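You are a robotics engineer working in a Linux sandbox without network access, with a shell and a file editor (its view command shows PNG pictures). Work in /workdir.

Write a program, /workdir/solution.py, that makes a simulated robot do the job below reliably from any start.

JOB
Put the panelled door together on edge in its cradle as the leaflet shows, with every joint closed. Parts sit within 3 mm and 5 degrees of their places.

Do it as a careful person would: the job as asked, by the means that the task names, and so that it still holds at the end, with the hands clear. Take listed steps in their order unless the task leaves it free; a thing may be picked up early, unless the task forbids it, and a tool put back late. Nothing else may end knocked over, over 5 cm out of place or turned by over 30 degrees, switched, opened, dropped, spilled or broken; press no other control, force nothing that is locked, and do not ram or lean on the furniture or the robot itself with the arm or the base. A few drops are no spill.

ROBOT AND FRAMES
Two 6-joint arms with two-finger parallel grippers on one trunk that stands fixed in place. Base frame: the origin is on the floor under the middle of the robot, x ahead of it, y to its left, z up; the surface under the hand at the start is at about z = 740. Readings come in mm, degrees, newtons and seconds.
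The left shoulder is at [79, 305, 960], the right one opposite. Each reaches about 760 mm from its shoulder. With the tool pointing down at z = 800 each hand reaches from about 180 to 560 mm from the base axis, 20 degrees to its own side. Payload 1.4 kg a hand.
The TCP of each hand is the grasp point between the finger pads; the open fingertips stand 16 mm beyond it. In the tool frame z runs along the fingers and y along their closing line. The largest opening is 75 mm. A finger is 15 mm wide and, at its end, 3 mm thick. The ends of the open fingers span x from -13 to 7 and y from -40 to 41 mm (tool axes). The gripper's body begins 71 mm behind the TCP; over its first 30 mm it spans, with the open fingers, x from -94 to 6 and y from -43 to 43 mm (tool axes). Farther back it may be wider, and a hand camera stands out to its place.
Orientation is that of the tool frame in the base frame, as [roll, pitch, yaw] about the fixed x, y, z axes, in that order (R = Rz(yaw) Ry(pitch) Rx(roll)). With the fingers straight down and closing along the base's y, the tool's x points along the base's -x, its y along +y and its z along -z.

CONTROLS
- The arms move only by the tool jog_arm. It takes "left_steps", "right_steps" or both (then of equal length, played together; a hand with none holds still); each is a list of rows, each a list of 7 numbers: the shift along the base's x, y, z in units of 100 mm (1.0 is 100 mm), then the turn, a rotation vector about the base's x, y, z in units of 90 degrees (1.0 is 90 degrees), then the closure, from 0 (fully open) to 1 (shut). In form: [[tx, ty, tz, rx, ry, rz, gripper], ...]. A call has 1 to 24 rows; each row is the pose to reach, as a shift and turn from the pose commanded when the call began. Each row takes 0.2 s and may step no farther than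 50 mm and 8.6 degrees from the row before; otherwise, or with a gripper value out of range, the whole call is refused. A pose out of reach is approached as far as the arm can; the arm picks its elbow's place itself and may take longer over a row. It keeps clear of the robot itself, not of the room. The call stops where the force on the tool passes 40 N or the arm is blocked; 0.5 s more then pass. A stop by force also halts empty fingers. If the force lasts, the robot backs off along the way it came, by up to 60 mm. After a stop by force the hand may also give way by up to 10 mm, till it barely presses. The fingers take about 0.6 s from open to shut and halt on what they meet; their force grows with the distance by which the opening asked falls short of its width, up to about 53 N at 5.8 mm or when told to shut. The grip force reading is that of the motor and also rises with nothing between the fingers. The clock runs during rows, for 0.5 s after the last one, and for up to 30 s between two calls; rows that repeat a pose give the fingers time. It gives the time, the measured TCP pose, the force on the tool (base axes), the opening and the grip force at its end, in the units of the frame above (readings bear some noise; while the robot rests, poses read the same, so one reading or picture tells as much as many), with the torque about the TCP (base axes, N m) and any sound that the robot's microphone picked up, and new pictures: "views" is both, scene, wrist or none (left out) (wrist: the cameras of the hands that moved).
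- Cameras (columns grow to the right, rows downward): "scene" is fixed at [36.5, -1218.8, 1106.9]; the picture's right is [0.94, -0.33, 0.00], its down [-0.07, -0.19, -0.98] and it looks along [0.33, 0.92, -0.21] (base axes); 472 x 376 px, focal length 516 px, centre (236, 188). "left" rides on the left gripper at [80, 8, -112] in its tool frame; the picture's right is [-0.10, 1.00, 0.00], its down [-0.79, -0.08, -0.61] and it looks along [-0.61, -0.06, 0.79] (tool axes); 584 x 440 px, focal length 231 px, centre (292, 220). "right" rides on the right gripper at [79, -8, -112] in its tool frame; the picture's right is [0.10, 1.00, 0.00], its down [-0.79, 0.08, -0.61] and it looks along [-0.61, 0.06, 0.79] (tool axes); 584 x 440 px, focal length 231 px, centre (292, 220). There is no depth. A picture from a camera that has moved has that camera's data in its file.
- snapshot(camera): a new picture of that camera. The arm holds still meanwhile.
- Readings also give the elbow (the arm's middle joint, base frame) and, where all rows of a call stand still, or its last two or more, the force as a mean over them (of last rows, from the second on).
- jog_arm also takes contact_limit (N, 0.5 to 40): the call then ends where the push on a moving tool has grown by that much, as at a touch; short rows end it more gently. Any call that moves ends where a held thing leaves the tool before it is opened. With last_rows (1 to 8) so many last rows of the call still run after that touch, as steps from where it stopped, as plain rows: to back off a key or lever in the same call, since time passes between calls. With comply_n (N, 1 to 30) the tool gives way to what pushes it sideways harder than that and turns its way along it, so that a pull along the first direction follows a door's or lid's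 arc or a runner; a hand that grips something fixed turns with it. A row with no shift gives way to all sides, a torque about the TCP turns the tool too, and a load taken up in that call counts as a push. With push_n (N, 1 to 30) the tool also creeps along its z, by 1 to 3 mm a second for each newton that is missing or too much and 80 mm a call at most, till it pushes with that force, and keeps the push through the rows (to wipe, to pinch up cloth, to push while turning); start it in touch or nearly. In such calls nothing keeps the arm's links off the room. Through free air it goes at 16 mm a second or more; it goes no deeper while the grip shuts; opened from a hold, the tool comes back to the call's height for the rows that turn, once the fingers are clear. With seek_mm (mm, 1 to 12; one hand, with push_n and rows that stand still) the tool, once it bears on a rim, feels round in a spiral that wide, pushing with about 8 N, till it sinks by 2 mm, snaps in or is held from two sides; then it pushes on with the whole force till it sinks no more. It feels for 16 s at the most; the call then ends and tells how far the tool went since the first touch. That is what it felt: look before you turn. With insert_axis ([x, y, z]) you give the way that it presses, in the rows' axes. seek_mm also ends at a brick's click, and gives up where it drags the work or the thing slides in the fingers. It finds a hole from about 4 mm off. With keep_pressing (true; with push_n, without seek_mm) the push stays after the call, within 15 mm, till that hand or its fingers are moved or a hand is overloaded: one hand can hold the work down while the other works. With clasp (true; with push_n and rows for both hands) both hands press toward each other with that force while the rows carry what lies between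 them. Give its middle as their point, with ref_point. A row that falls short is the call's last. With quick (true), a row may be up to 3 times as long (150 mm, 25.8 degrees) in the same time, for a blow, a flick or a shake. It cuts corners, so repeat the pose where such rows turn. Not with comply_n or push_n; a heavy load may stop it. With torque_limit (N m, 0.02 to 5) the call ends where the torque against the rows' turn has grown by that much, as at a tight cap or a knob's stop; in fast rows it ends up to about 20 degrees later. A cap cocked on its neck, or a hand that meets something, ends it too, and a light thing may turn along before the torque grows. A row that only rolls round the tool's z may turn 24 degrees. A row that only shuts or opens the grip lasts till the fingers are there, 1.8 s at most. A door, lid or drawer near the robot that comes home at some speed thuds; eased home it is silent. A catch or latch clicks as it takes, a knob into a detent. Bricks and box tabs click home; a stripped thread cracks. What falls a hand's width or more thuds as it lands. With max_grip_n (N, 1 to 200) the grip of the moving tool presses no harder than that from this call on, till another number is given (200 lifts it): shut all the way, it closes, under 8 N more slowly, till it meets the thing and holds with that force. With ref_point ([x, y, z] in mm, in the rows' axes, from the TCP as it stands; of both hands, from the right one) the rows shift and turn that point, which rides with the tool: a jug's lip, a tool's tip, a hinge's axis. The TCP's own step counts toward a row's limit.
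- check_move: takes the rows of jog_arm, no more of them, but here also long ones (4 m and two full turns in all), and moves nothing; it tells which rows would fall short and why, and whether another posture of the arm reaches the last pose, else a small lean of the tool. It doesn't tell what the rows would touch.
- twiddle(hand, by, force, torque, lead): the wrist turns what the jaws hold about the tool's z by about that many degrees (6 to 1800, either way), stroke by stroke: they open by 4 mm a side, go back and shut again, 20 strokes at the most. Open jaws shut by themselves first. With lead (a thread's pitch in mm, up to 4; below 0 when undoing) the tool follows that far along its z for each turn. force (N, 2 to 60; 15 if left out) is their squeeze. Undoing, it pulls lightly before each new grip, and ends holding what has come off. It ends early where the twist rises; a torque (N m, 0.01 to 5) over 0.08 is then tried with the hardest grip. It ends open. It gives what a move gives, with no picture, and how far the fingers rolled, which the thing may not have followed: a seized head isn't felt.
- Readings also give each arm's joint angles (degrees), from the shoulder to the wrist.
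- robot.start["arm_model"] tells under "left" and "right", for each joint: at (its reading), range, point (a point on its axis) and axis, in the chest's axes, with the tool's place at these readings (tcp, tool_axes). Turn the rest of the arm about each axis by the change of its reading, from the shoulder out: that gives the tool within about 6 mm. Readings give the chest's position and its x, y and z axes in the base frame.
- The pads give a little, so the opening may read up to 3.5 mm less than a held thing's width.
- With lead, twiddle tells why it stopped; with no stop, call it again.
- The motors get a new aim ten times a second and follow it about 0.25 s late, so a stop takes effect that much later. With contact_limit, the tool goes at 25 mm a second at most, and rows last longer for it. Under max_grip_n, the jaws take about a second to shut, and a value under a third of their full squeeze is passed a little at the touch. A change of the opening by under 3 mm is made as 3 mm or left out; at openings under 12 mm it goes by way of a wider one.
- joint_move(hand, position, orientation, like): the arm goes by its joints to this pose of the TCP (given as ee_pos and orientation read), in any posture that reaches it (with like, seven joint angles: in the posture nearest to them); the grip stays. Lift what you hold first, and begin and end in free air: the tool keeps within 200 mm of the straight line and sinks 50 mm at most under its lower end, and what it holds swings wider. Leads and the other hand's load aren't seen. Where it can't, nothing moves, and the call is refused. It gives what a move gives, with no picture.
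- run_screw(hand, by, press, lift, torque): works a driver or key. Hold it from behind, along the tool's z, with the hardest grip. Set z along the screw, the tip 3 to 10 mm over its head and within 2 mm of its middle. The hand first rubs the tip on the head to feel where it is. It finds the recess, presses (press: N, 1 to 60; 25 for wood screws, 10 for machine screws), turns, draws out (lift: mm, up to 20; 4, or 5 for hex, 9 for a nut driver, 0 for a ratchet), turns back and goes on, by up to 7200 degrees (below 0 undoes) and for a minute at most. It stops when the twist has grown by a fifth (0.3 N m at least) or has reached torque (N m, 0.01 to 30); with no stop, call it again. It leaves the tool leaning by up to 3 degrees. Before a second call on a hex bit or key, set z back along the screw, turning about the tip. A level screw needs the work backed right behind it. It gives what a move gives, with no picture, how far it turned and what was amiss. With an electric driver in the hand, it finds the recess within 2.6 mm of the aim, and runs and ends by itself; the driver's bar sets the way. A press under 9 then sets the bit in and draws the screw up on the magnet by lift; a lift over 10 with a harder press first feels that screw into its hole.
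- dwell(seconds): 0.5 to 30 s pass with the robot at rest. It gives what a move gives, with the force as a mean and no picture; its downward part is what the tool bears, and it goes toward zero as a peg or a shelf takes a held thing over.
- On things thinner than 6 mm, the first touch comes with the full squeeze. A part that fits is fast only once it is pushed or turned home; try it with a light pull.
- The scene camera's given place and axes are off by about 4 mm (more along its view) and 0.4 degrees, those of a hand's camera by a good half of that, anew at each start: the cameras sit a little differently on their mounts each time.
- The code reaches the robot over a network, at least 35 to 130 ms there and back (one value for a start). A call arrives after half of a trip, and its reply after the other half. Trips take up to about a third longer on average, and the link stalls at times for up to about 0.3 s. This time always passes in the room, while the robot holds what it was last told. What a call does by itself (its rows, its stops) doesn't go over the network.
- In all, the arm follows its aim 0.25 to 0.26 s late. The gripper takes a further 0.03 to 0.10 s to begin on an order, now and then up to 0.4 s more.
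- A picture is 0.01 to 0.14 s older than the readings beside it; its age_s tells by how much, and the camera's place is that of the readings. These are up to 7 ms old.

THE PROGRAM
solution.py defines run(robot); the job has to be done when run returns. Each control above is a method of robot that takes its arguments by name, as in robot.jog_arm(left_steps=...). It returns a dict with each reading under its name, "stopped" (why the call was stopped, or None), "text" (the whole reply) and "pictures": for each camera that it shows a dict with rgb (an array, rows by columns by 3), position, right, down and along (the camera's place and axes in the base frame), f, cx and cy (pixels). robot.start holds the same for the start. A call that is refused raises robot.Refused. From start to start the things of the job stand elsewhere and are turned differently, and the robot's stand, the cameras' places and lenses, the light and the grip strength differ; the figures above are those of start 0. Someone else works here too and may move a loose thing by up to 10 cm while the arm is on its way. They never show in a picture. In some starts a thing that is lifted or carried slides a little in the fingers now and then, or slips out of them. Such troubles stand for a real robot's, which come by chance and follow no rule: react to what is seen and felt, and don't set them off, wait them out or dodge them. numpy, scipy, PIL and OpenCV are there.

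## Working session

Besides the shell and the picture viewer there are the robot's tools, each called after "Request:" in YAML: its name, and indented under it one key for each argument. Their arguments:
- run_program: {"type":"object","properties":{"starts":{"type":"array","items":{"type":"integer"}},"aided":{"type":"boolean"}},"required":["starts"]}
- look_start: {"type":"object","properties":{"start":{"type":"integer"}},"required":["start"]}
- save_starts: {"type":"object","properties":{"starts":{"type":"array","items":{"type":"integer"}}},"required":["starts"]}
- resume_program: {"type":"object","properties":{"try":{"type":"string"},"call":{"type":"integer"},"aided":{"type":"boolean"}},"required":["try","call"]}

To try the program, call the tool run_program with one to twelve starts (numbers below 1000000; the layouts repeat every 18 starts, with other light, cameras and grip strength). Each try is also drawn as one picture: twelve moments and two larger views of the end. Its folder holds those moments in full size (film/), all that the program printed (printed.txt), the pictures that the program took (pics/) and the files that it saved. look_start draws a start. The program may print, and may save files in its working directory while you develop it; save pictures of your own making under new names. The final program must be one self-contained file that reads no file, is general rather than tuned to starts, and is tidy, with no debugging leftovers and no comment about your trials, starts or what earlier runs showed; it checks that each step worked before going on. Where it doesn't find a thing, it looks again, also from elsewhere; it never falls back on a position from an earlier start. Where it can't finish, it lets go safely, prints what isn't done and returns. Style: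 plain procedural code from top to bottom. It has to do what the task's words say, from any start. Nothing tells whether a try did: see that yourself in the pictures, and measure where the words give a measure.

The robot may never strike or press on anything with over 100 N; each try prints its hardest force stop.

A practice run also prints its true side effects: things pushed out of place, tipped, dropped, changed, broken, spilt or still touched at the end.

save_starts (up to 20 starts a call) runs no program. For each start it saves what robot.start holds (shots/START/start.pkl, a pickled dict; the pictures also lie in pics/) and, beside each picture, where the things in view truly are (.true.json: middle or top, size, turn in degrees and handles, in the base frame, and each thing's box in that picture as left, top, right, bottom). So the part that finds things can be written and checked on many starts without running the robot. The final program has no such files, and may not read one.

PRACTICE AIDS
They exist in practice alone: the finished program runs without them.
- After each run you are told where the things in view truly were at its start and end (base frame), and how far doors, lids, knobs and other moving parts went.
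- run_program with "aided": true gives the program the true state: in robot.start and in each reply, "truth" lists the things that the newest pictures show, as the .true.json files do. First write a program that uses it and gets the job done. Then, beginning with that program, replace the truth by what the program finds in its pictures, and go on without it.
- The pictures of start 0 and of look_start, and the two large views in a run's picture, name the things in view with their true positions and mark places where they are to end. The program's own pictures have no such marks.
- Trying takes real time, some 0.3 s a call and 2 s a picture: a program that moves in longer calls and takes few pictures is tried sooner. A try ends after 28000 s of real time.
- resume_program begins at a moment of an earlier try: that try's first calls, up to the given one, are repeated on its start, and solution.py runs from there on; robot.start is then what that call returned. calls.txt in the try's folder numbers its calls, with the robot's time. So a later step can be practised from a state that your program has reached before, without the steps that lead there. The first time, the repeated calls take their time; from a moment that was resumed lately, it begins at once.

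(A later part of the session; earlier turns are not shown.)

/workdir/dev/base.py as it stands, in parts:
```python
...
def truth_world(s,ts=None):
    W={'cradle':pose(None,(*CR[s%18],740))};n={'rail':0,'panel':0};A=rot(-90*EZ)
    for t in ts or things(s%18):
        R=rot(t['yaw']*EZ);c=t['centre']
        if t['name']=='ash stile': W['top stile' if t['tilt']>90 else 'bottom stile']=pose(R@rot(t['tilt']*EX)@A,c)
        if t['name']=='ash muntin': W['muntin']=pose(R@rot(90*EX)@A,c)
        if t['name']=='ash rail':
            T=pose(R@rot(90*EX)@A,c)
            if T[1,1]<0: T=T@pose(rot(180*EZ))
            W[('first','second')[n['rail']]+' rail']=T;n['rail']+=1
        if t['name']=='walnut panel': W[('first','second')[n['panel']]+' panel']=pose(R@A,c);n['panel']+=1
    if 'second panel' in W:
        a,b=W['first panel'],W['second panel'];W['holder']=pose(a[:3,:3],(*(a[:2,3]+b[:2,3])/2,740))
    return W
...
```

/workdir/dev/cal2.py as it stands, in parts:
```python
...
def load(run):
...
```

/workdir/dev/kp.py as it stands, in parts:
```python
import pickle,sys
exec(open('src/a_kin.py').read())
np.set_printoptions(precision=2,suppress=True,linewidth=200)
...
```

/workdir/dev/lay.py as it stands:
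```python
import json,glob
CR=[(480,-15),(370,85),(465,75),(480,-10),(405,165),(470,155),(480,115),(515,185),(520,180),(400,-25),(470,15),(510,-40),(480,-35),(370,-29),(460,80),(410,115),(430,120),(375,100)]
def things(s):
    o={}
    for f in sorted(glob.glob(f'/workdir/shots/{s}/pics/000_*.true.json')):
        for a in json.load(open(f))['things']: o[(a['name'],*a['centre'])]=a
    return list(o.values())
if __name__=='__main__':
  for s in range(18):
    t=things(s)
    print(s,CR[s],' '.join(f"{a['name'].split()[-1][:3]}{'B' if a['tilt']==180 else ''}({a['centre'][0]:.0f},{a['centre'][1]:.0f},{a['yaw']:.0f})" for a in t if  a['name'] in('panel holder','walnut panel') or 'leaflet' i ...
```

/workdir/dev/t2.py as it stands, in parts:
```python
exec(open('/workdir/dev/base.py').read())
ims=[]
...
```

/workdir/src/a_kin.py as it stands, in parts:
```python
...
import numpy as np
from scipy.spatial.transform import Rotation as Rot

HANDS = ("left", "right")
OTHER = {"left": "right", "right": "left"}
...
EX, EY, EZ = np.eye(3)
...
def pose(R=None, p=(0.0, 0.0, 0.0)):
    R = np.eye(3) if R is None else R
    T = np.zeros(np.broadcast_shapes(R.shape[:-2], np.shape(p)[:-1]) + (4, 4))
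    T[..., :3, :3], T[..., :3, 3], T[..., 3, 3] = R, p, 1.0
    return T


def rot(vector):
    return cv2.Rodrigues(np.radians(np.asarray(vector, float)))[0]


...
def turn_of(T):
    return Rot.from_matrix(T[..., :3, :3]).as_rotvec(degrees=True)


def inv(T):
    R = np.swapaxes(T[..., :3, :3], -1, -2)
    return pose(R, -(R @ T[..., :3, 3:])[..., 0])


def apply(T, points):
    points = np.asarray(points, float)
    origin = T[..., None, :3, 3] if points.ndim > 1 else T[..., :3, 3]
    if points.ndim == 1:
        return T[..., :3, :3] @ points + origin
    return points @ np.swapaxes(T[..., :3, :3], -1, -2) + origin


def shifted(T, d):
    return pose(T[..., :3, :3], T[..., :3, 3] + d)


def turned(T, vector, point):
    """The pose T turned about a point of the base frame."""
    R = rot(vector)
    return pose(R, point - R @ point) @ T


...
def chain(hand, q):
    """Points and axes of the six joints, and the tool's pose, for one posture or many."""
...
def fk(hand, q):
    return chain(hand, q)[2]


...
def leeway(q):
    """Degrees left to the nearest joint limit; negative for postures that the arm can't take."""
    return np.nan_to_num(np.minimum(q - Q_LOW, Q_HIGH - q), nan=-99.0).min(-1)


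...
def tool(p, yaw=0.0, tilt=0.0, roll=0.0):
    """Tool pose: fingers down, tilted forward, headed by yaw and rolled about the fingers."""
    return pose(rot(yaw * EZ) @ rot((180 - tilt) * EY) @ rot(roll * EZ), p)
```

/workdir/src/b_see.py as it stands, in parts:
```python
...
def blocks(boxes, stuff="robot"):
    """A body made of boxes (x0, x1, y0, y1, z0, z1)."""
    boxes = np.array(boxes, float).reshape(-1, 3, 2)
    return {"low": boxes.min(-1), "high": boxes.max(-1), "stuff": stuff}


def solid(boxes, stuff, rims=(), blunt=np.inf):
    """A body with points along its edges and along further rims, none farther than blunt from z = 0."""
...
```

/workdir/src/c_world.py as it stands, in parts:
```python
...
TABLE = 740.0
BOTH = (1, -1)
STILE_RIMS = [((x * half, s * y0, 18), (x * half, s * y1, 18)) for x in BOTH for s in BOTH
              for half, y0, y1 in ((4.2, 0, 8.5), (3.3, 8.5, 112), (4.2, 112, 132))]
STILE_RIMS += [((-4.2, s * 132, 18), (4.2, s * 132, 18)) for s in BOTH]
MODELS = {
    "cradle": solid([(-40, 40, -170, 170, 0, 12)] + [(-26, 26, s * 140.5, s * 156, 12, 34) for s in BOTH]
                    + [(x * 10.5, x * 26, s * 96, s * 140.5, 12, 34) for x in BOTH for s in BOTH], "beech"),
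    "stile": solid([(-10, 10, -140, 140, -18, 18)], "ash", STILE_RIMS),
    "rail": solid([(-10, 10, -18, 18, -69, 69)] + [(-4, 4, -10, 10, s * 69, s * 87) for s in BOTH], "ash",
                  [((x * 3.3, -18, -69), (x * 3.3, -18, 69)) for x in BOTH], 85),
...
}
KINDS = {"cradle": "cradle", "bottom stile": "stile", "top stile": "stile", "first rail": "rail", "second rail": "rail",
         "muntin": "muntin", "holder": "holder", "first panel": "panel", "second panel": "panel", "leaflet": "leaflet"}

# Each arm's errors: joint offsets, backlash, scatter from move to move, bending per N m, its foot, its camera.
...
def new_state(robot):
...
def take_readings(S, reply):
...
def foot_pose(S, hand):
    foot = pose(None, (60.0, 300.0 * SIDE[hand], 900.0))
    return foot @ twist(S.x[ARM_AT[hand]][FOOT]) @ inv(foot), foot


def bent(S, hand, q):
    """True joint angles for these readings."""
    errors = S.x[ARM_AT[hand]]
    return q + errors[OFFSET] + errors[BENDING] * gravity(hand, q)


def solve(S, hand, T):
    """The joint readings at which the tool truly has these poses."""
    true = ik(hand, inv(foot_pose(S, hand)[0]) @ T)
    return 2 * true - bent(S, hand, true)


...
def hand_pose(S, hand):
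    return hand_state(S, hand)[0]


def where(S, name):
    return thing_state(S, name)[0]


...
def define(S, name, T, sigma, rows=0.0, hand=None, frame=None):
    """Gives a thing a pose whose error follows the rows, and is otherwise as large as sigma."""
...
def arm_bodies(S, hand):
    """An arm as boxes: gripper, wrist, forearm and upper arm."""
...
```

View /workdir/dev/s.png

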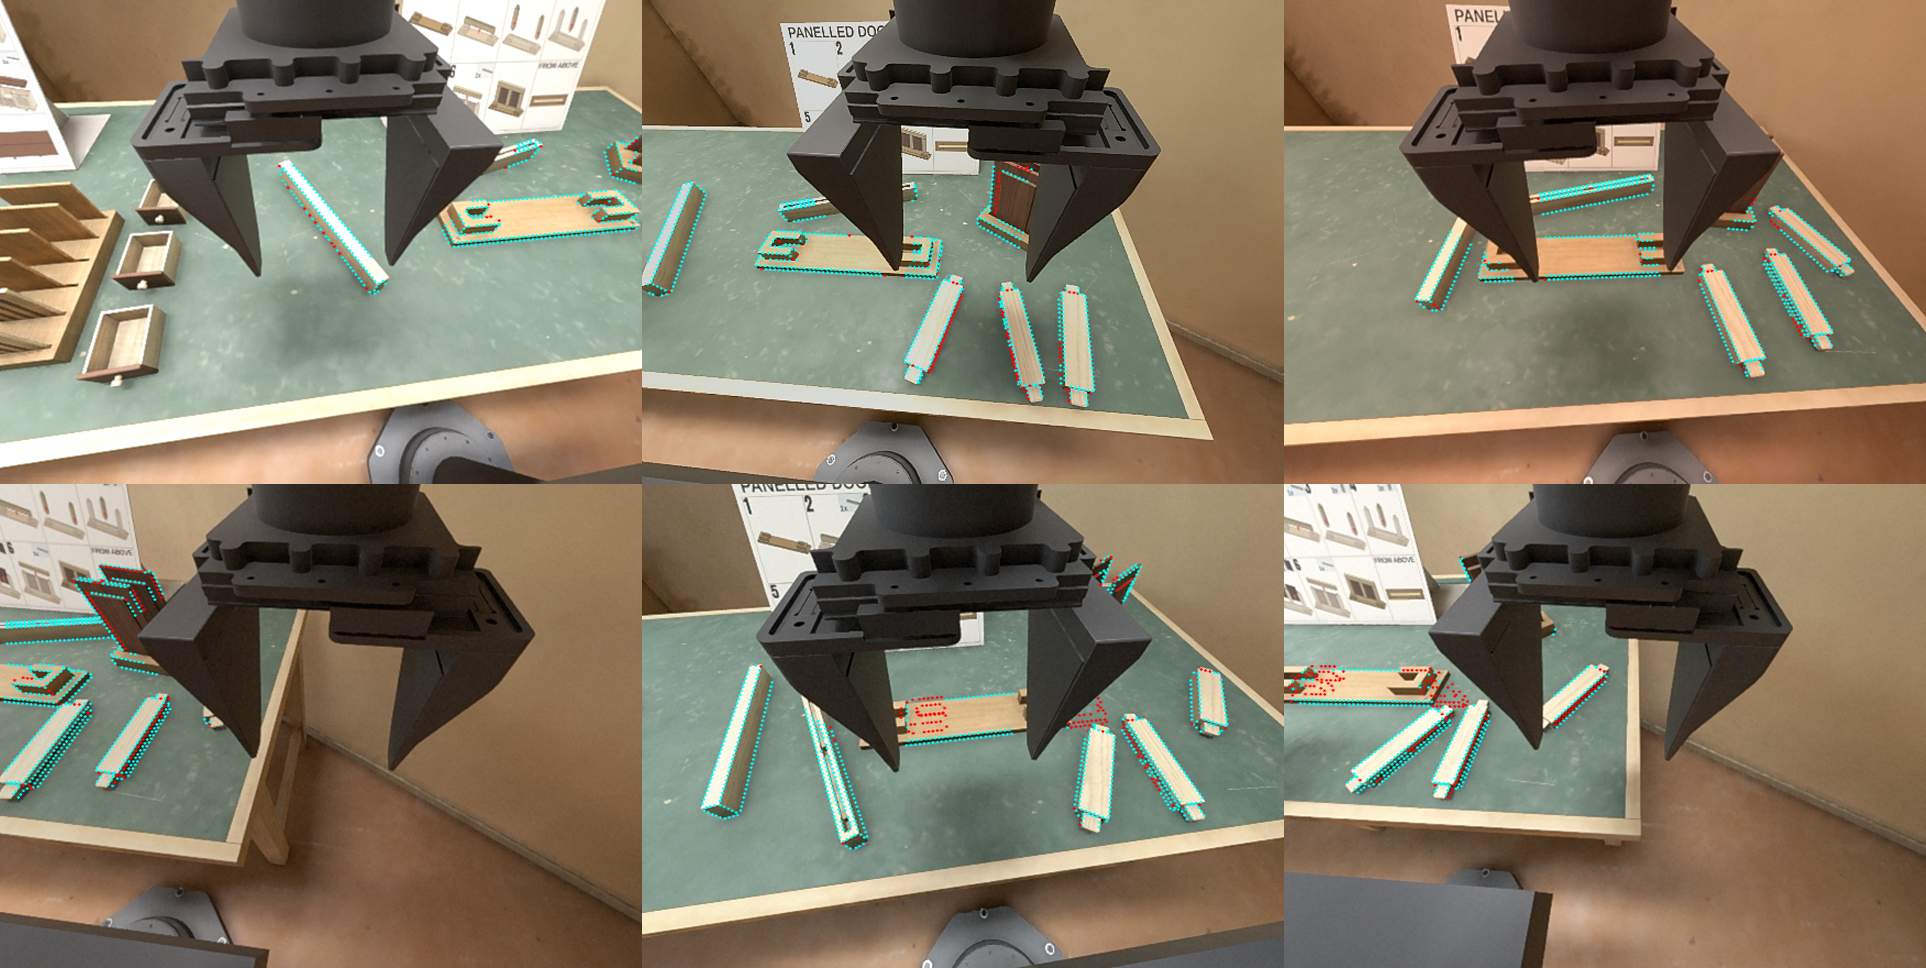

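```bash
cd /workdir; python3 - <<'E'
s=open('dev/lay.py').read()
import re
s=re.sub(r'CR=\[.*\]','CR=[(470,-30),(370,70),(470,70),(470,-30),(420,170),(470,170),(470,120),(520,170),(520,170),(420,-30),(470,20),(520,-30),(470,20),(370,-30),(470,70),(420,120),(420,120),(370,120)]',s,1)
open('dev/lay.py','w').write(s)
s=open('src/c_world.py').read()
s=s.replace('''STILE_RIMS = [((x * half, s * y0, 18), (x * half, s * y1, 18)) for x in BOTH for s in BOTH
              for half, y0, y1 in ((4.2, 0, 8.5), (3.3, 8.5, 112), (4.2, 112, 132))]
STILE_RIMS += [((-4.2, s * 132, 18), (4.2, s * 132, 18)) for s in BOTH]
''','''STILE_RIMS = np.array([((x * half, s * y0, 18), (x * half, s * y1, 18)) for x in BOTH for s in BOTH
                       for half, y0, y1 in ((4.2, 0, 8.5), (3.3, 8.5, 112), (4.2, 112, 132))]
                      + [((-4.2, s * 132, 18), (4.2, s * 132, 18)) for s in BOTH])
''')
s=s.replace('''    "stile": solid([(-10, 10, -140, 140, -18, 18)], "ash", STILE_RIMS),
''','''    "bottom stile": solid([(-10, 10, -140, 140, -18, 18)], "ash", STILE_RIMS),
    "top stile": solid([(-10, 10, -140, 140, -18, 18)], "ash", -STILE_RIMS),
''')
s=s.replace('''KINDS = {"cradle": "cradle", "bottom stile": "stile", "top stile": "stile", "first rail": "rail", "second rail": "rail",
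         "muntin": "muntin", "holder": "holder", "first panel": "panel", "second panel": "panel", "leaflet": "leaflet"}
''','''KINDS = {name: name.removeprefix("first ").removeprefix("second ") for name in (
    "cradle", "bottom stile", "top stile", "first rail", "second rail", "muntin", "holder", "first panel",
    "second panel", "leaflet")}
''')
open('src/c_world.py','w').write(s)
s=open('dev/base.py').read()
s=s.replace("pose(R@rot(t['tilt']*EX)@A,c)","pose(R@A,c)")
open('dev/base.py','w').write(s)
s=open('src/a_kin.py').read()
s=s.replace("from scipy.spatial.transform","from scipy.sparse.csgraph import dijkstra\nfrom scipy.spatial.transform")
s=s.replace('''    points = np.asarray(points, float)
    origin = T[..., None, :3, 3] if points.ndim > 1 else T[..., :3, 3]
    if points.ndim == 1:
        return T[..., :3, :3] @ points + origin
    return points @ np.swapaxes(T[..., :3, :3], -1, -2) + origin
''','''    points = np.asarray(points, float)
    if points.ndim == 1:
        return T[..., :3, :3] @ points + T[..., :3, 3]
    return points @ np.swapaxes(T[..., :3, :3], -1, -2) + T[..., None, :3, 3]
''')
open('src/a_kin.py','w').write(s)
E
cat > src/d_move.py <<'E'


# ---------------------------------------------------------------- keeping clear of things, and moving

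FIXTURES = blocks([(180, 1100, -1100, 1100, 600, TABLE), (-150, 155, -460, 460, 600, 865), (-70, 70, -70, 70, 865, 1700)]
                  + [(5, 115, s * 245, s * 355, 865, 1090) for s in BOTH])
JOINT_WEIGHT = np.array([1.0, 1.0, 0.8, 0.6, 0.5, 0.3])


class Trouble(Exception):
    """A step that didn't work out."""


def hand_balls(width):
    """Balls (x, y, z, radius) that make up a gripper with this opening."""
    balls = [(x, y, -76, 15) for x in (-80, -55, -30, -6) for y in (-30, 0, 30)]
    balls += [(-44, 0, -105, 42), (-44, 0, -135, 36), (-44, 0, -166, 48), (88, 0, -123, 24), (50, 0, -123, 10)]
    for z in np.linspace(14, -68, 8):
        far = np.interp(z, (-58, 14), (-91, -11))
        for x in np.linspace(far, 5, int((5 - far) / 15) + 2):
            balls += [(x, s * (width / 2 + y), z, 2) for s in BOTH for y in (2, np.interp(z, (-58, 14), (25, 3)))]
    return np.array(balls, float)


def part_balls(name, T):
    model = MODELS[KINDS[name]]
    sizes = np.ceil((model["high"][0] - model["low"][0]) / 14).astype(int) + 1
    grid = np.meshgrid(*map(np.linspace, model["low"][0], model["high"][0], np.where(sizes > 3, sizes, 2)))
    tips = np.vstack([model["low"], model["high"]])
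    points = apply(T, np.vstack([np.stack(grid, -1).reshape(-1, 3), tips]))
    return np.c_[points, np.zeros(len(points))]


def obstacles(S, hand=None, skip=(), more=()):
    """Boxes to keep clear of: the room, the things, and for a given hand the other arm."""
    bodies = [(FIXTURES, pose()), *more]
    lying = [name for name in S.things if name not in skip and S.things[name].hand in (None, OTHER.get(hand))]
    bodies += [(MODELS[KINDS[name]], where(S, name)) for name in lying]
    if hand:
        bodies += arm_bodies(S, OTHER[hand])
    frames = np.concatenate([inv(T @ pose(None, (m["low"] + m["high"]) / 2)) for m, T in bodies])
    return frames.astype(np.float32), np.concatenate([(m["high"] - m["low"]) / 2 for m, _ in bodies]).astype(np.float32)


def box_distances(boxes, points):
    frames, halves = boxes
    local = (points.astype(np.float32) @ frames[:, :3, :3].reshape(-1, 3).T).reshape(points.shape[:-1] + (-1, 3))
    out = np.abs(local + frames[:, :3, 3]) - halves
    x, y, z = np.moveaxis(np.maximum(out, 0), -1, 0)
    return np.sqrt(x * x + y * y + z * z) + np.minimum(np.maximum(np.maximum(out[..., 0], out[..., 1]), out[..., 2]), 0)


def clearance(S, hand, Q, balls, boxes):
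    """How near the arm, with these balls on its tool, comes to the boxes in each posture."""
    points, _, T = chain(hand, bent(S, hand, np.atleast_2d(Q)))
    links = [points[:, 2] + s * (points[:, 3] - points[:, 2]) for s in (0, 0.25, 0.5, 0.75, 1)]
    centres = apply(foot_pose(S, hand)[0], np.concatenate([apply(T, balls[:, :3]), np.stack(links, 1)], 1))
    radii = np.r_[balls[:, 3], 55, 45, 45, 45, 52]
    near = box_distances(boxes, centres[:, np.r_[0:len(balls):7, -5:0]]).min((0, 1)) < 170
    near[0] = True
    return (box_distances((boxes[0][near], boxes[1][near]), centres).min(-1) - radii).min(-1)


def carried_balls(S, hand):
    arm = S.arms[hand]
    if arm.holds is None:
        return hand_balls(arm.width)
    return np.vstack([hand_balls(arm.width), part_balls(arm.holds, inv(hand_pose(S, hand)) @ where(S, arm.holds))])


def steps_between(hand, a, b, shift, turn):
    """Postures on the joints' straight way from a to b, which move the tool by no more than shift and turn each."""
    T = fk(hand, np.linspace(a, b, 13))
    step = max(np.linalg.norm(np.diff(T[:, :3, 3], axis=0), axis=1).max() / shift,
               np.linalg.norm(turn_of(T[1:] @ inv(T[:-1])), axis=1).max() / turn)
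    return np.linspace(a, b, int(12 * step) + 2)[1:]


def route(S, hand, goal):
    """Postures that lead from the present one to the goal through free air."""
    start, balls, boxes = S.arms[hand].q, carried_balls(S, hand), obstacles(S, hand)
    ends = np.array([start, goal])
    room = clearance(S, hand, ends, balls, boxes)

    def free(a, b):
        Q = steps_between(hand, a, b, 16, 4)
        away = np.linalg.norm((Q[:, None] - ends) * JOINT_WEIGHT, axis=-1)
        return np.all(clearance(S, hand, Q, balls, boxes) > np.minimum(room - 2 + 1.2 * away, 24).min(1))

    if free(start, goal):
        return [goal]
    rng = np.random.default_rng(1)
    moves = [(-back, 0, up) for back in (0, 60, 120) for up in (0, 40, 90, 150, 220)][1:]
    lifted = [solve(S, hand, shifted(T, np.array(moves))) for T in fk(hand, bent(S, hand, ends))]
    spread = start + rng.random((240, 1)) * (goal - start) + rng.normal(size=(240, 6)) * 22 * rng.random((240, 1)) ** 0.5
    nodes = np.vstack(lifted + [spread])
    nodes = nodes[leeway(nodes) > 3]
    nodes = np.vstack([ends, nodes[np.concatenate([clearance(S, hand, Q, balls, boxes) for Q in np.array_split(nodes, 8)]) > 28]])
    cost = np.linalg.norm((nodes[:, None] - nodes) * JOINT_WEIGHT, axis=-1) ** 1.1 + 8
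    checked = set()
    for _ in range(250):
        length, after = dijkstra(cost, indices=1, return_predecessors=True)
        if length[0] > 1e5:
            break
        path = [0]
        while path[-1] != 1:
            path.append(after[path[-1]])
        blocked = next(((a, b) for a, b in zip(path, path[1:])
                        if (a, b) not in checked and not (free(nodes[a], nodes[b]) and not checked.add((a, b)))), None)
        if blocked is None:
            return nodes[path[1:]]
        cost[blocked] = cost[blocked[::-1]] = 1e6
    raise Trouble(f"no free way for the {hand} hand")
E
cat > src/f_grasp.py <<'E'


# ---------------------------------------------------------------- choosing grasps

FLIPS = [pose(rot(180 * axis)) for axis in (0 * EZ, EZ, EY, EX)]
SAME_LOOK = {"bottom stile": FLIPS[:2], "top stile": FLIPS[:2], "rail": FLIPS[::2], "muntin": FLIPS, "panel": FLIPS}
GRIP_WIDTH = {"bottom stile": 20, "top stile": 20, "rail": 36, "muntin": 32, "panel": 11}
HOVER = {"bottom stile": 40, "top stile": 36, "rail": 36, "muntin": 36, "panel": 172}


def grasp_list(kind):
    """Tool poses in a part's frame, and how little each is liked."""
    if kind == "panel":
        found = [(tool((0, y, z), yaw, tilt), abs(y) / 25 + (52 - z) / 15 + abs(tilt - 20) / 60)
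                 for yaw in (90, -90) for tilt in range(-90, 101, 10) for y in (-30, -15, 0, 15, 30) for z in (52, 38, 20)]
    elif kind in ("rail", "muntin"):
        found = [(pose(rot(yaw * EZ)) @ tool((8 - 16 * np.sin(np.radians(tilt)) - 11 * np.cos(np.radians(tilt)), 0, z), 0, tilt),
                  abs(z + 15) / 25 + abs(tilt - 68) / 15)
                 for yaw in (0, 180) for tilt in range(45, 101, 5) for z in range(-45, 46, 15)]
    else:
        found = [(tool((0, y, 3), yaw, tilt), abs(y) / 22 + abs(tilt) / 22)
                 for yaw in (90, -90) for tilt in range(-30, 66, 5) for y in range(-80, 81, 16)]
    return np.array([G for G, _ in found]), np.array([cost for _, cost in found])


def awkward(Q):
    """A cost for each run of postures that grows near the joints' limits; infinite beyond them."""
    room = leeway(Q).min(-1)
    return np.where(room > 2.5, np.maximum(18 - room, 0) ** 2 / 70, np.inf)


def backed(T, distance):
    return T @ pose(None, (0, 0, -distance))


def pick_poses(kind, T):
    return np.stack([T, backed(T, 22), backed(T, 45), shifted(T, 35 * EZ)], -3)


def can_pick(S, hand, name, T, boxes):
    Q = solve(S, hand, pick_poses(KINDS[name], T))
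    room = clearance(S, hand, Q[:3], hand_balls(GRIP_WIDTH[KINDS[name]] + 18), boxes)
    return np.all(room > (0.5, 3, 6))


def release_height(S, hand, name, T, boxes):
    """How far over its seat the hand has to let go of a part, or None if the hand has no room there."""
    kind = KINDS[name]
    balls = hand_balls(GRIP_WIDTH[kind] + 12)
    for height in ((0, 12, 24, 36, 48) if kind == "panel" else (0,)):
        low = shifted(T, height * EZ)
        Q = solve(S, hand, np.array([low, backed(low, 20), backed(low, 40), shifted(T, HOVER[kind] * EZ),
                                     shifted(T, (height + HOVER[kind]) / 2 * EZ)]))
        if leeway(Q).min() > 2.5 and clearance(S, hand, Q, balls, boxes).min() > 5:
            return height
    return None


def choose_grasp(S, name, goals, hands=HANDS):
    """The best way to take a part straight to one of the goals, or None."""
    kind = KINDS[name]
    G, dislike = grasp_list(kind)
    options = []
    for hand in hands:
        for flip in SAME_LOOK[kind]:
            taking = dislike + awkward(solve(S, hand, pick_poses(kind, where(S, name) @ flip @ G)))
            for goal in goals:
                cost = taking + awkward(solve(S, hand, np.stack([goal @ G, shifted(goal @ G, HOVER[kind] * EZ)], 1)))
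                options += [SimpleNamespace(cost=cost[k], hand=hand, flip=flip, G=G[k], goal=goal)
                            for k in np.flatnonzero(cost < np.inf)]
    around, without, best = obstacles(S), obstacles(S, skip=[name]), None
    for option in sorted(options, key=lambda option: option.cost)[:400]:
        if best and option.cost >= best.cost:
            break
        if can_pick(S, option.hand, name, where(S, name) @ option.flip @ option.G, around):
            option.height = release_height(S, option.hand, name, option.goal @ option.G, without)
            if option.height is not None:
                option.cost += option.height / 20
                best = option if best is None or option.cost < best.cost else best
    return best
E
cat > dev/t3.py <<'E'
exec(open('/workdir/dev/base.py').read())
def world(s):
    st=pickle.load(open(f'/workdir/shots/{s}/start.pkl','rb'));W=truth_world(s)
    S=new_state(SimpleNamespace(start=st));take_readings(S,st)
    for n,T in W.items(): define(S,n,T,(.5,.5,.2,.2,.2,.4))
    A=apply(W['bottom stile'],[(0,140,0),(0,-140,0)])
    x=max(CR[s][0]+130,*[p[0]+40 for p in A if abs(p[1]-CR[s][1]-40)<230],0)
    define(S,'leaflet',pose(rot(30*EY),(x,CR[s][1]+60,740)),(1,1,.2,.2,.2,.4))
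    return S
def desc(o):
    if not o: return '----NONE----'
    z=o.G[:3,2];T=o.goal@o.G;z=T[:3,2]
    return f"{o.hand[0]} c{o.cost:.1f} p{o.G[1,3]:.0f},{o.G[2,3]:.0f} dir{np.degrees(np.arctan2(z[1],z[0])):.0f}/{np.degrees(np.arccos(-z[2])):.0f}{'u' if T[2,0]>.01 else ''} h{o.height}"
if __name__=='__main__':
  for s in range(18):
    S=world(s);c=where(S,'cradle');o=[];t=time.time()
    def do(n,goal,ns=None):
        b=[choose_grasp(S,m,[goal]) for m in ns or [n]];o.append(n[:3]+n[-3:]+': '+' / '.join(map(desc,b)));define(S,n,goal,.1)
    do('bottom stile',c@pose(None,(0,0,30)))
    do('first rail',c@pose(None,(0,122,117)),['first rail','second rail'])
    do('second rail',c@pose(rot(180*EZ),(0,-122,117)))
    do('muntin',c@pose(None,(0,0,117)))
    do('first panel',c@pose(None,(0,60,117)))
    do('second panel',c@pose(None,(0,-60,117)))
    do('top stile',c@pose(None,(0,0,204)))
    print(s,CR[s],f'{time.time()-t:.1f}s',' | '.join(o),flush=True)
E
timeout 550 python3 dev/t3.py
```

```text
0 (470, -30) 0.6s botile: l c2.5 p16,3 dir-90/40 h0 | firail: r c0.1 p0,-15 dir0/70 h0 / r c0.1 p0,-15 dir0/70 h0 | secail: ----NONE---- | muntin: r c0.1 p0,-15 dir0/70 h0 | firnel: ----NONE---- | secnel: r c1.8 p0,52 dir90/60 h12 | topile: l c2.3 p0,3 dir-90/35 h0
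1 (370, 70) 0.7s botile: l c0.0 p0,3 dir-90/0 h0 | firail: ----NONE---- / ----NONE---- | secail: ----NONE---- | muntin: r c0.8 p0,-15 dir0/80 h0 | firnel: ----NONE---- | secnel: r c0.4 p0,52 dir90/40 h0 | topile: l c0.8 p0,3 dir-90/15 h0
2 (470, 70) 0.4s botile: l c0.0 p0,3 dir-90/0 h0 | firail: r c0.1 p0,-15 dir0/70 h0 / r c0.1 p0,-15 dir0/70 h0 | secail: ----NONE---- | muntin: r c0.2 p0,-15 dir0/70 h0 | firnel: ----NONE---- | secnel: r c1.5 p0,52 dir90/60 h12 | topile: l c1.6 p0,3 dir-90/35 h0
3 (470, -30) 0.7s botile: l c2.5 p16,3 dir-90/40 h0 | firail: r c0.5 p0,-15 dir0/75 h0 / r c0.5 p0,-15 dir0/75 h0 | secail: ----NONE---- | muntin: r c0.6 p0,-15 dir0/75 h0 | firnel: ----NONE---- | secnel: r c4.4 p0,52 dir90/80 h36 | topile: l c2.3 p0,3 dir-90/35 h0
4 (420, 170) 0.5s botile: l c0.0 p0,3 dir-90/0 h0 | firail: ----NONE---- / ----NONE---- | secail: ----NONE---- | muntin: r c0.5 p0,-15 dir0/75 h0 | firnel: ----NONE---- | secnel: r c1.3 p0,52 dir90/60 h12 | topile: l c0.9 p0,3 dir-90/10u h0
5 (470, 170) 0.5s botile: l c2.5 p16,3 dir-90/40 h0 | firail: l c3.8 p0,-45 dir0/70 h0 / ----NONE---- | secail: ----NONE---- | muntin: r c0.2 p0,-15 dir0/70 h0 | firnel: ----NONE---- | secnel: r c2.0 p0,52 dir90/70 h24 | topile: l c2.2 p0,3 dir-90/35 h0
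6 (470, 120) 0.5s botile: l c2.5 p16,3 dir-90/40 h0 | firail: r c0.8 p0,-15 dir0/80 h0 / r c0.8 p0,-15 dir0/80 h0 | secail: ----NONE---- | muntin: r c0.3 p0,-15 dir0/70 h0 | firnel: ----NONE---- | secnel: r c2.2 p0,52 dir90/70 h24 | topile: l c1.7 p0,3 dir-90/35 h0
7 (520, 170) 0.3s botile: l c0.0 p0,3 dir-90/0 h0 | firail: ----NONE---- / ----NONE---- | secail: ----NONE---- | muntin: r c0.8 p0,-15 dir0/80 h0 | firnel: ----NONE---- | secnel: ----NONE---- | topile: ----NONE----
8 (520, 170) 0.4s botile: l c0.0 p0,3 dir-90/0 h0 | firail: ----NONE---- / ----NONE---- | secail: ----NONE---- | muntin: r c0.5 p0,-15 dir0/75 h0 | firnel: ----NONE---- | secnel: r c2.8 p0,52 dir90/80 h36 | topile: ----NONE----
9 (420, -30) 0.3s botile: l c0.5 p0,3 dir-90/0 h0 | firail: r c0.1 p0,-15 dir0/70 h0 / r c0.1 p0,-15 dir0/70 h0 | secail: ----NONE---- | muntin: r c0.1 p0,-15 dir0/70 h0 | firnel: r c4.9 p30,52 dir90/50 h36 | secnel: ----NONE---- | topile: l c1.4 p0,3 dir-90/30 h0
10 (470, 20) 0.3s botile: l c0.9 p16,3 dir-90/0 h0 | firail: r c0.5 p0,-15 dir0/75 h0 / r c0.6 p0,-15 dir0/75 h0 | secail: ----NONE---- | muntin: r c0.1 p0,-15 dir0/70 h0 | firnel: ----NONE---- | secnel: ----NONE---- | topile: l c1.6 p0,3 dir-90/35 h0
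11 (520, -30) 0.4s botile: r c2.5 p-16,3 dir90/40 h0 | firail: r c0.1 p0,-15 dir0/70 h0 / r c1.9 p0,0 dir0/85 h0 | secail: ----NONE---- | muntin: r c0.5 p0,-15 dir0/75 h0 | firnel: ----NONE---- | secnel: ----NONE---- | topile: l c3.1 p16,3 dir-90/50 h0
12 (470, 20) 0.4s botile: l c0.9 p16,3 dir-90/0 h0 | firail: r c0.1 p0,-15 dir0/70 h0 / r c0.8 p0,-15 dir0/80 h0 | secail: ----NONE---- | muntin: r c0.1 p0,-15 dir0/70 h0 | firnel: ----NONE---- | secnel: r c1.7 p0,52 dir90/60 h12 | topile: l c1.6 p0,3 dir-90/35 h0
13 (370, -30) 0.7s botile: l c0.0 p0,3 dir-90/0 h0 | firail: r c2.0 p0,15 dir0/80 h0 / r c2.0 p0,15 dir0/80 h0 | secail: ----NONE---- | muntin: r c0.8 p0,-15 dir0/80 h0 | firnel: ----NONE---- | secnel: r c1.1 p15,52 dir90/50 h0 | topile: l c1.1 p0,3 dir-90/20 h0
14 (470, 70) 0.3s botile: l c0.0 p0,3 dir-90/0 h0 | firail: r c0.1 p0,-15 dir0/70 h0 / r c0.1 p0,-15 dir0/70 h0 | secail: ----NONE---- | muntin: r c0.1 p0,-15 dir0/70 h0 | firnel: ----NONE---- | secnel: ----NONE---- | topile: l c1.6 p0,3 dir-90/35 h0
15 (420, 120) 0.5s botile: l c0.0 p0,3 dir-90/0 h0 | firail: r c0.5 p0,-15 dir0/75 h0 / r c0.5 p0,-15 dir0/75 h0 | secail: ----NONE---- | muntin: r c0.5 p0,-15 dir0/75 h0 | firnel: l c6.4 p-30,52 dir-90/60 h36 | secnel: r c1.1 p0,52 dir90/50 h12 | topile: l c1.2 p0,3 dir-90/25 h0
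16 (420, 120) 0.5s botile: l c0.0 p0,3 dir-90/0 h0 | firail: r c0.5 p0,-15 dir0/75 h0 / r c0.5 p0,-15 dir0/75 h0 | secail: ----NONE---- | muntin: r c0.1 p0,-15 dir0/70 h0 | firnel: l c6.4 p-30,52 dir-90/60 h36 | secnel: ----NONE---- | topile: l c1.1 p0,3 dir-90/10u h0
17 (370, 120) 0.8s botile: l c0.0 p0,3 dir-90/0 h0 | firail: ----NONE---- / ----NONE---- | secail: ----NONE---- | muntin: ----NONE---- | firnel: ----NONE---- | secnel: ----NONE---- | topile: l c0.7 p0,3 dir-90/15 h0<stdin>:3: DeprecationWarning: 'count' is passed as positional argument
```

```bash
cd /workdir; cat > dev/t4.py <<'E'
exec(open('/workdir/dev/t3.py').read().split("if __name__")[0])
found=[(tool((0,y,z),yaw,tilt),(yaw,tilt,y,z)) for yaw in(90,-90) for tilt in range(-120,121,10) for y in(-36,-18,0,18,36) for z in(56,38,10,-20)]
G=np.array([g for g,_ in found]);L=np.array([l for _,l in found])
for s in range(18):
    S=world(s);c=where(S,'cradle');o=[]
    for n in('first panel','second panel'):
        B=obstacles(S)
        for h in HANDS:
            T=where(S,n)@G;lw=leeway(solve(S,h,pick_poses('panel',T))).min(-1)
            ks=[k for k in np.argsort(-lw) if lw[k]>-6 and can_pick(S,h,n,T[k],B)]
            if ks: o.append(f"{n[:3]} {h[0]} n{sum(lw[k]>2.5 for k in ks)} lw{lw[ks[0]]:.0f} {L[ks[0]]}")
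        del S.things[n]
    print(s,' | '.join(o),flush=True)
for s in (13,9,0,11,12,1,2,17,15,6,4,5,7):
    S=world(s);c=where(S,'cradle');o=[]
    for n,T in(('bottom stile',(0,0,30)),('first rail',(0,122,117)),('second rail',(0,-122,117)),('muntin',(0,0,117))): define(S,n,c@pose(None,T),.1)
    B=obstacles(S)
    for y in(60,-60):
        for h in HANDS:
            T=c@pose(None,(0,y,117))@G;lw=leeway(solve(S,h,np.stack([shifted(T,40*EZ),shifted(T,165*EZ)],1))).min(-1)
            ks=[(k,release_height(S,h,'first panel',T[k],B)) for k in np.argsort(-lw) if lw[k]>2.5]
            ks=[k for k in ks if k[1] is not None]
            if ks: o.append(f"bay{y} {h[0]} n{len(ks)} lw{lw[ks[0][0]]:.0f} {L[ks[0][0]]} h{ks[0][1]} minh{min(k[1] for k in ks)}")
    print(CR[s],' | '.join(o),flush=True)
E
timeout 550 python3 dev/t4.py; python3 -c "
import pickle;print(pickle.load(open('/workdir/shots/0/start.pkl','rb'))['arm_model']['right'])"
```

```text
0 fir r n158 lw41 [-90  50 -36  56] | sec r n126 lw37 [-90  50 -36  38]
1 fir l n27 lw61 [ 90  60 -36  10] | fir r n195 lw36 [-90 -30 -36 -20] | sec l n30 lw62 [ 90  70 -36  56] | sec r n170 lw30 [-90 -20 -36 -20]
2 fir r n157 lw35 [-90  50 -36  38] | sec r n88 lw24 [ 90 -40  18 -20]
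3 fir r n85 lw31 [-90  50  36  10] | sec r n13 lw11 [-90  80   0  56]
4 fir r n76 lw59 [-90  40  18  38] | sec r n70 lw56 [-90  40  36  10]
5 fir l n19 lw17 [ 90  70 -36  10] | fir r n114 lw41 [-90  50 -18  38] | sec r n70 lw29 [-90  60  18  10]
6 fir l n24 lw24 [ 90  70 -18  38] | fir r n120 lw35 [-90  50 -36  38] | sec l n1 lw10 [ 90  90 -18  56] | sec r n30 lw18 [-90  70   0  38]
7 fir l n15 lw51 [ 90  80 -18  56] | sec l n16 lw43 [ 90  80 -36  38]
8 fir r n62 lw47 [-90  40  36  10] | sec r n44 lw38 [-90  50  36  10]
9 fir l n2 lw11 [ 90  90 -36  56] | fir r n145 lw22 [ 90 -20  36 -20] | sec r n1 lw6 [ 90 -20  36 -20]
10 fir l n7 lw26 [ 90  90 -36  56]
11 
12 fir r n66 lw42 [ 90  50 -18  38] | sec r n49 lw30 [ 90  60 -36 -20]
13 fir l n15 lw49 [ 90  80 -18  56] | fir r n195 lw39 [-90 -40 -18 -20] | sec l n18 lw47 [ 90  80 -36  38] | sec r n188 lw34 [-90 -40 -18 -20]
14 
15 fir l n40 lw34 [ 90  60 -18  38] | fir r n151 lw41 [-90  50 -36  56] | sec l n23 lw24 [ 90  70 -18  10] | sec r n115 lw31 [-90  50 -18  38]
16 fir l n35 lw52 [ 90  60 -36  38] | fir r n2 lw5 [ 90 -20  36 -20] | sec l n29 lw45 [ 90  70 -18  10]
17 fir l n10 lw34 [90 70  0 56] | fir r n125 lw27 [ 90 -40  18 -20]
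(370, -30) bay60 l n66 lw40 [-90  50 -18  10] h48 minh0 | bay60 r n20 lw45 [90 60 36 56] h48 minh0 | bay-60 l n14 lw50 [-90  60 -36  56] h48 minh12 | bay-60 r n76 lw34 [90 60 36 56] h36 minh0
(420, -30) bay60 l n59 lw37 [-90  60 -36  56] h36 minh0 | bay60 r n10 lw42 [90 60 36 56] h48 minh24 | bay-60 l n3 lw32 [-90  60 -36  56] h48 minh48 | bay-60 r n60 lw30 [90 60 18 38] h36 minh0
(470, -30) bay60 l n43 lw32 [-90  60 -18  38] h36 minh12 | bay60 r n1 lw21 [90 60 36 56] h48 minh48 | bay-60 r n38 lw22 [90 70 36 38] h48 minh12
(520, -30) bay60 l n21 lw26 [-90  70 -36  38] h48 minh24 | bay60 r n1 lw3 [-90 -50 -36  56] h48 minh48 | bay-60 r n13 lw22 [90 70 36 38] h48 minh24
(470, 20) bay60 l n40 lw24 [-90  60 -18  38] h36 minh12 | bay-60 l n1 lw18 [-90  60 -36  56] h48 minh48 | bay-60 r n44 lw31 [90 60 18 38] h36 minh12
(370, 70) bay60 l n61 lw26 [-90  60 -36  56] h36 minh0 | bay60 r n5 lw40 [90 60 36 56] h48 minh24 | bay-60 l n23 lw42 [-90  60 -36  56] h48 minh0 | bay-60 r n59 lw43 [90 60 36 56] h36 minh0
(470, 70) bay60 l n18 lw20 [-90  70 -36  56] h36 minh12 | bay-60 l n7 lw30 [-90  60 -36  56] h48 minh36 | bay-60 r n37 lw36 [90 60 18 38] h36 minh12
(370, 120) bay60 l n23 lw17 [-90  70 -36  38] h48 minh12 | bay60 r n1 lw16 [90 60 36 56] h48 minh48 | bay-60 l n36 lw37 [-90  60 -36  56] h48 minh0 | bay-60 r n56 lw47 [90 60 36 56] h36 minh0
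(420, 120) bay60 l n10 lw14 [-90  70 -36  38] h48 minh36 | bay-60 l n29 lw35 [-90  60 -36  56] h48 minh0 | bay-60 r n45 lw43 [90 60 18 38] h36 minh0
(470, 120) bay60 l n1 lw7 [-90  70 -36  38] h48 minh48 | bay-60 l n11 lw25 [-90  60 -36  56] h48 minh36 | bay-60 r n30 lw35 [ 90  60 -36  38] h48 minh12
(420, 170) bay60 l n1 lw7 [-90  30   0 -20] h48 minh48 | bay-60 l n23 lw25 [-90  60 -36  56] h48 minh12 | bay-60 r n37 lw44 [ 90  60 -18  38] h36 minh12
(470, 170) bay-60 l n7 lw16 [-90  60 -36  56] h48 minh36 | bay-60 r n25 lw38 [90 70 18 38] h48 minh24
(520, 170) bay-60 r n16 lw30 [90 80 18 56] h36 minh24
{'at': [6.87, 1.78, 0.0, 92.27, 85.73, 89.49, 6.54], 'range': [[-148.0, 173.0], [-88.0, 118.0], [0.0, 0.0], [2.0, 175.0], [-88.0, 88.0], [2.0, 178.0], [-118.0, 118.0]], 'point': [[60.0, -300.0, -40.9], [79.9, -297.6, 0.0], [79.9, -297.6, 0.0], [88.0, -296.6, 263.9], [334.8, -266.9, 306.4], [374.3, -262.1, 232.6], [335.2, -266.5, 197.1]], 'axis': [[0.0, 0.0, 1.0], [-0.1196, 0.9928, 0.0], [0.0, 0.0, 0.0], [-0.1196, 0.9928, 0.0], [-0.1196, 0.9928, 0.0], [-0.9928, -0.1196, -0.0038], [0.0027, 0.0094, -1.0]], 'slides': [False, False, False, False, False, False, False], 'tcp': [291.6, -265.6, 66.0], 'tool_axes': [[-1.0, -0.0057, -0.0027], [-0.0058, 0.9999, 0.0093], [0.0027, 0.0094, -1.0]]}
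```

```bash
cd /workdir; cat > dev/t5.py <<'E'
exec(open('/workdir/dev/t3.py').read().split("if __name__")[0])
found=[(tool((0,y,z),yaw,tilt),(yaw,tilt,y,z)) for yaw in(90,-90) for tilt in range(-120,121,10) for y in(-36,-18,0,18,36) for z in(56,38,10,-20)]
G=np.array([g for g,_ in found]);L=np.array([l for _,l in found])
for s in (9,10,11,14,16,3,7):
  for pull in(0,35,70):
    o=[]
    for d in(-24,-16,-8,0,8,16,24):
        S=world(s);p=where(S,'first panel')[:3,3]
        for n in('first panel','second panel','holder'): define(S,n,shifted(turned(where(S,n),d*EZ,p),-pull*EX),.1)
        r=[]
        for n in('first panel','second panel'):
            B=obstacles(S);best=-99,''
            for h in HANDS:
                T=where(S,n)@G;Q=solve(S,h,pick_poses('panel',T));lw=leeway(Q).min(-1)
                k=next((k for k in np.argsort(-lw) if lw[k]>0 and can_pick(S,h,n,T[k],B)),None)
                if k is not None: best=max(best,(lw[k],h[0]))
            r.append(f'{best[1]}{best[0]:.0f}' if best[1] else '-')
            del S.things[n]
        o.append(f"{d}:{'/'.join(r)}")
    print(s,pull,'  '.join(o),flush=True)
E
timeout 550 python3 dev/t5.py
```

```text
9 0 -24:r44/r41  -16:r39/r30  -8:r30/r18  0:r22/r6  8:l32/-  16:l38/l22  24:l45/l37
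9 35 -24:r47/r40  -16:r39/r35  -8:r33/r26  0:l32/r18  8:l43/l24  16:l51/l37  24:l49/l47
9 70 -24:r50/r43  -16:r41/r38  -8:r37/r31  0:l38/r25  8:l48/l38  16:l54/l50  24:l57/l51
10 0 -24:r38/r26  -16:r25/-  -8:r12/-  0:l26/-  8:l34/l12  16:l42/l33  24:l48/l40
10 35 -24:r40/r32  -16:r31/r19  -8:l28/r2  0:l39/l17  8:l49/l37  16:l48/l45  24:l50/l48
10 70 -24:r41/r38  -16:r34/r27  -8:l34/l19  0:l44/l37  8:l52/l47  16:l57/l50  24:l59/l56
11 0 -24:-/-  -16:-/-  -8:-/-  0:-/-  8:r23/-  16:r35/r20  24:r44/r32
11 35 -24:r13/-  -16:-/-  -8:-/-  0:r15/-  8:r30/-  16:r41/r30  24:r47/r41
11 70 -24:r22/-  -16:r12/-  -8:r16/-  0:r25/r6  8:r36/r25  16:r41/r39  24:r51/r44
14 0 -24:r32/r14  -16:r12/r2  -8:-/-  0:-/-  8:-/-  16:l23/-  24:l36/-
14 35 -24:r41/r28  -16:r29/r3  -8:-/-  0:-/-  8:l32/-  16:l39/l7  24:l48/l38
14 70 -24:r44/r36  -16:r37/r23  -8:r23/-  0:l28/-  8:l38/l25  16:l48/l37  24:l52/l50
16 0 -24:r40/r30  -16:l36/r12  -8:l45/l35  0:l52/l45  8:l61/l54  16:l67/l61  24:l68/l65
16 35 -24:r40/r38  -16:l40/l31  -8:l47/l44  0:l55/l51  8:l64/l59  16:l71/l67  24:l70/l72
16 70 -24:r45/r40  -16:l49/l39  -8:l55/l46  0:l62/l53  8:l69/l62  16:l72/l70  24:l72/l72
3 0 -24:r54/r50  -16:r48/r37  -8:r42/r32  0:r31/r11  8:r8/-  16:-/-  24:-/-
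3 35 -24:r59/r51  -16:r54/r45  -8:r45/r37  0:r39/r28  8:r28/-  16:-/-  24:-/-
3 70 -24:r59/r57  -16:r55/r49  -8:r48/r43  0:r41/r31  8:r32/r16  16:r19/-  24:r6/-
7 0 -24:l20/-  -16:l32/-  -8:l43/l33  0:l51/l43  8:l54/l50  16:l58/l52  24:l58/l57
7 35 -24:l30/l11  -16:l38/l30  -8:l48/l40  0:l56/l50  8:l61/l58  16:l61/l61  24:l61/l60
7 70 -24:l36/l25  -16:l46/l36  -8:l53/l46  0:l62/l55  8:l68/l62  16:l68/l66  24:l68/l68
```

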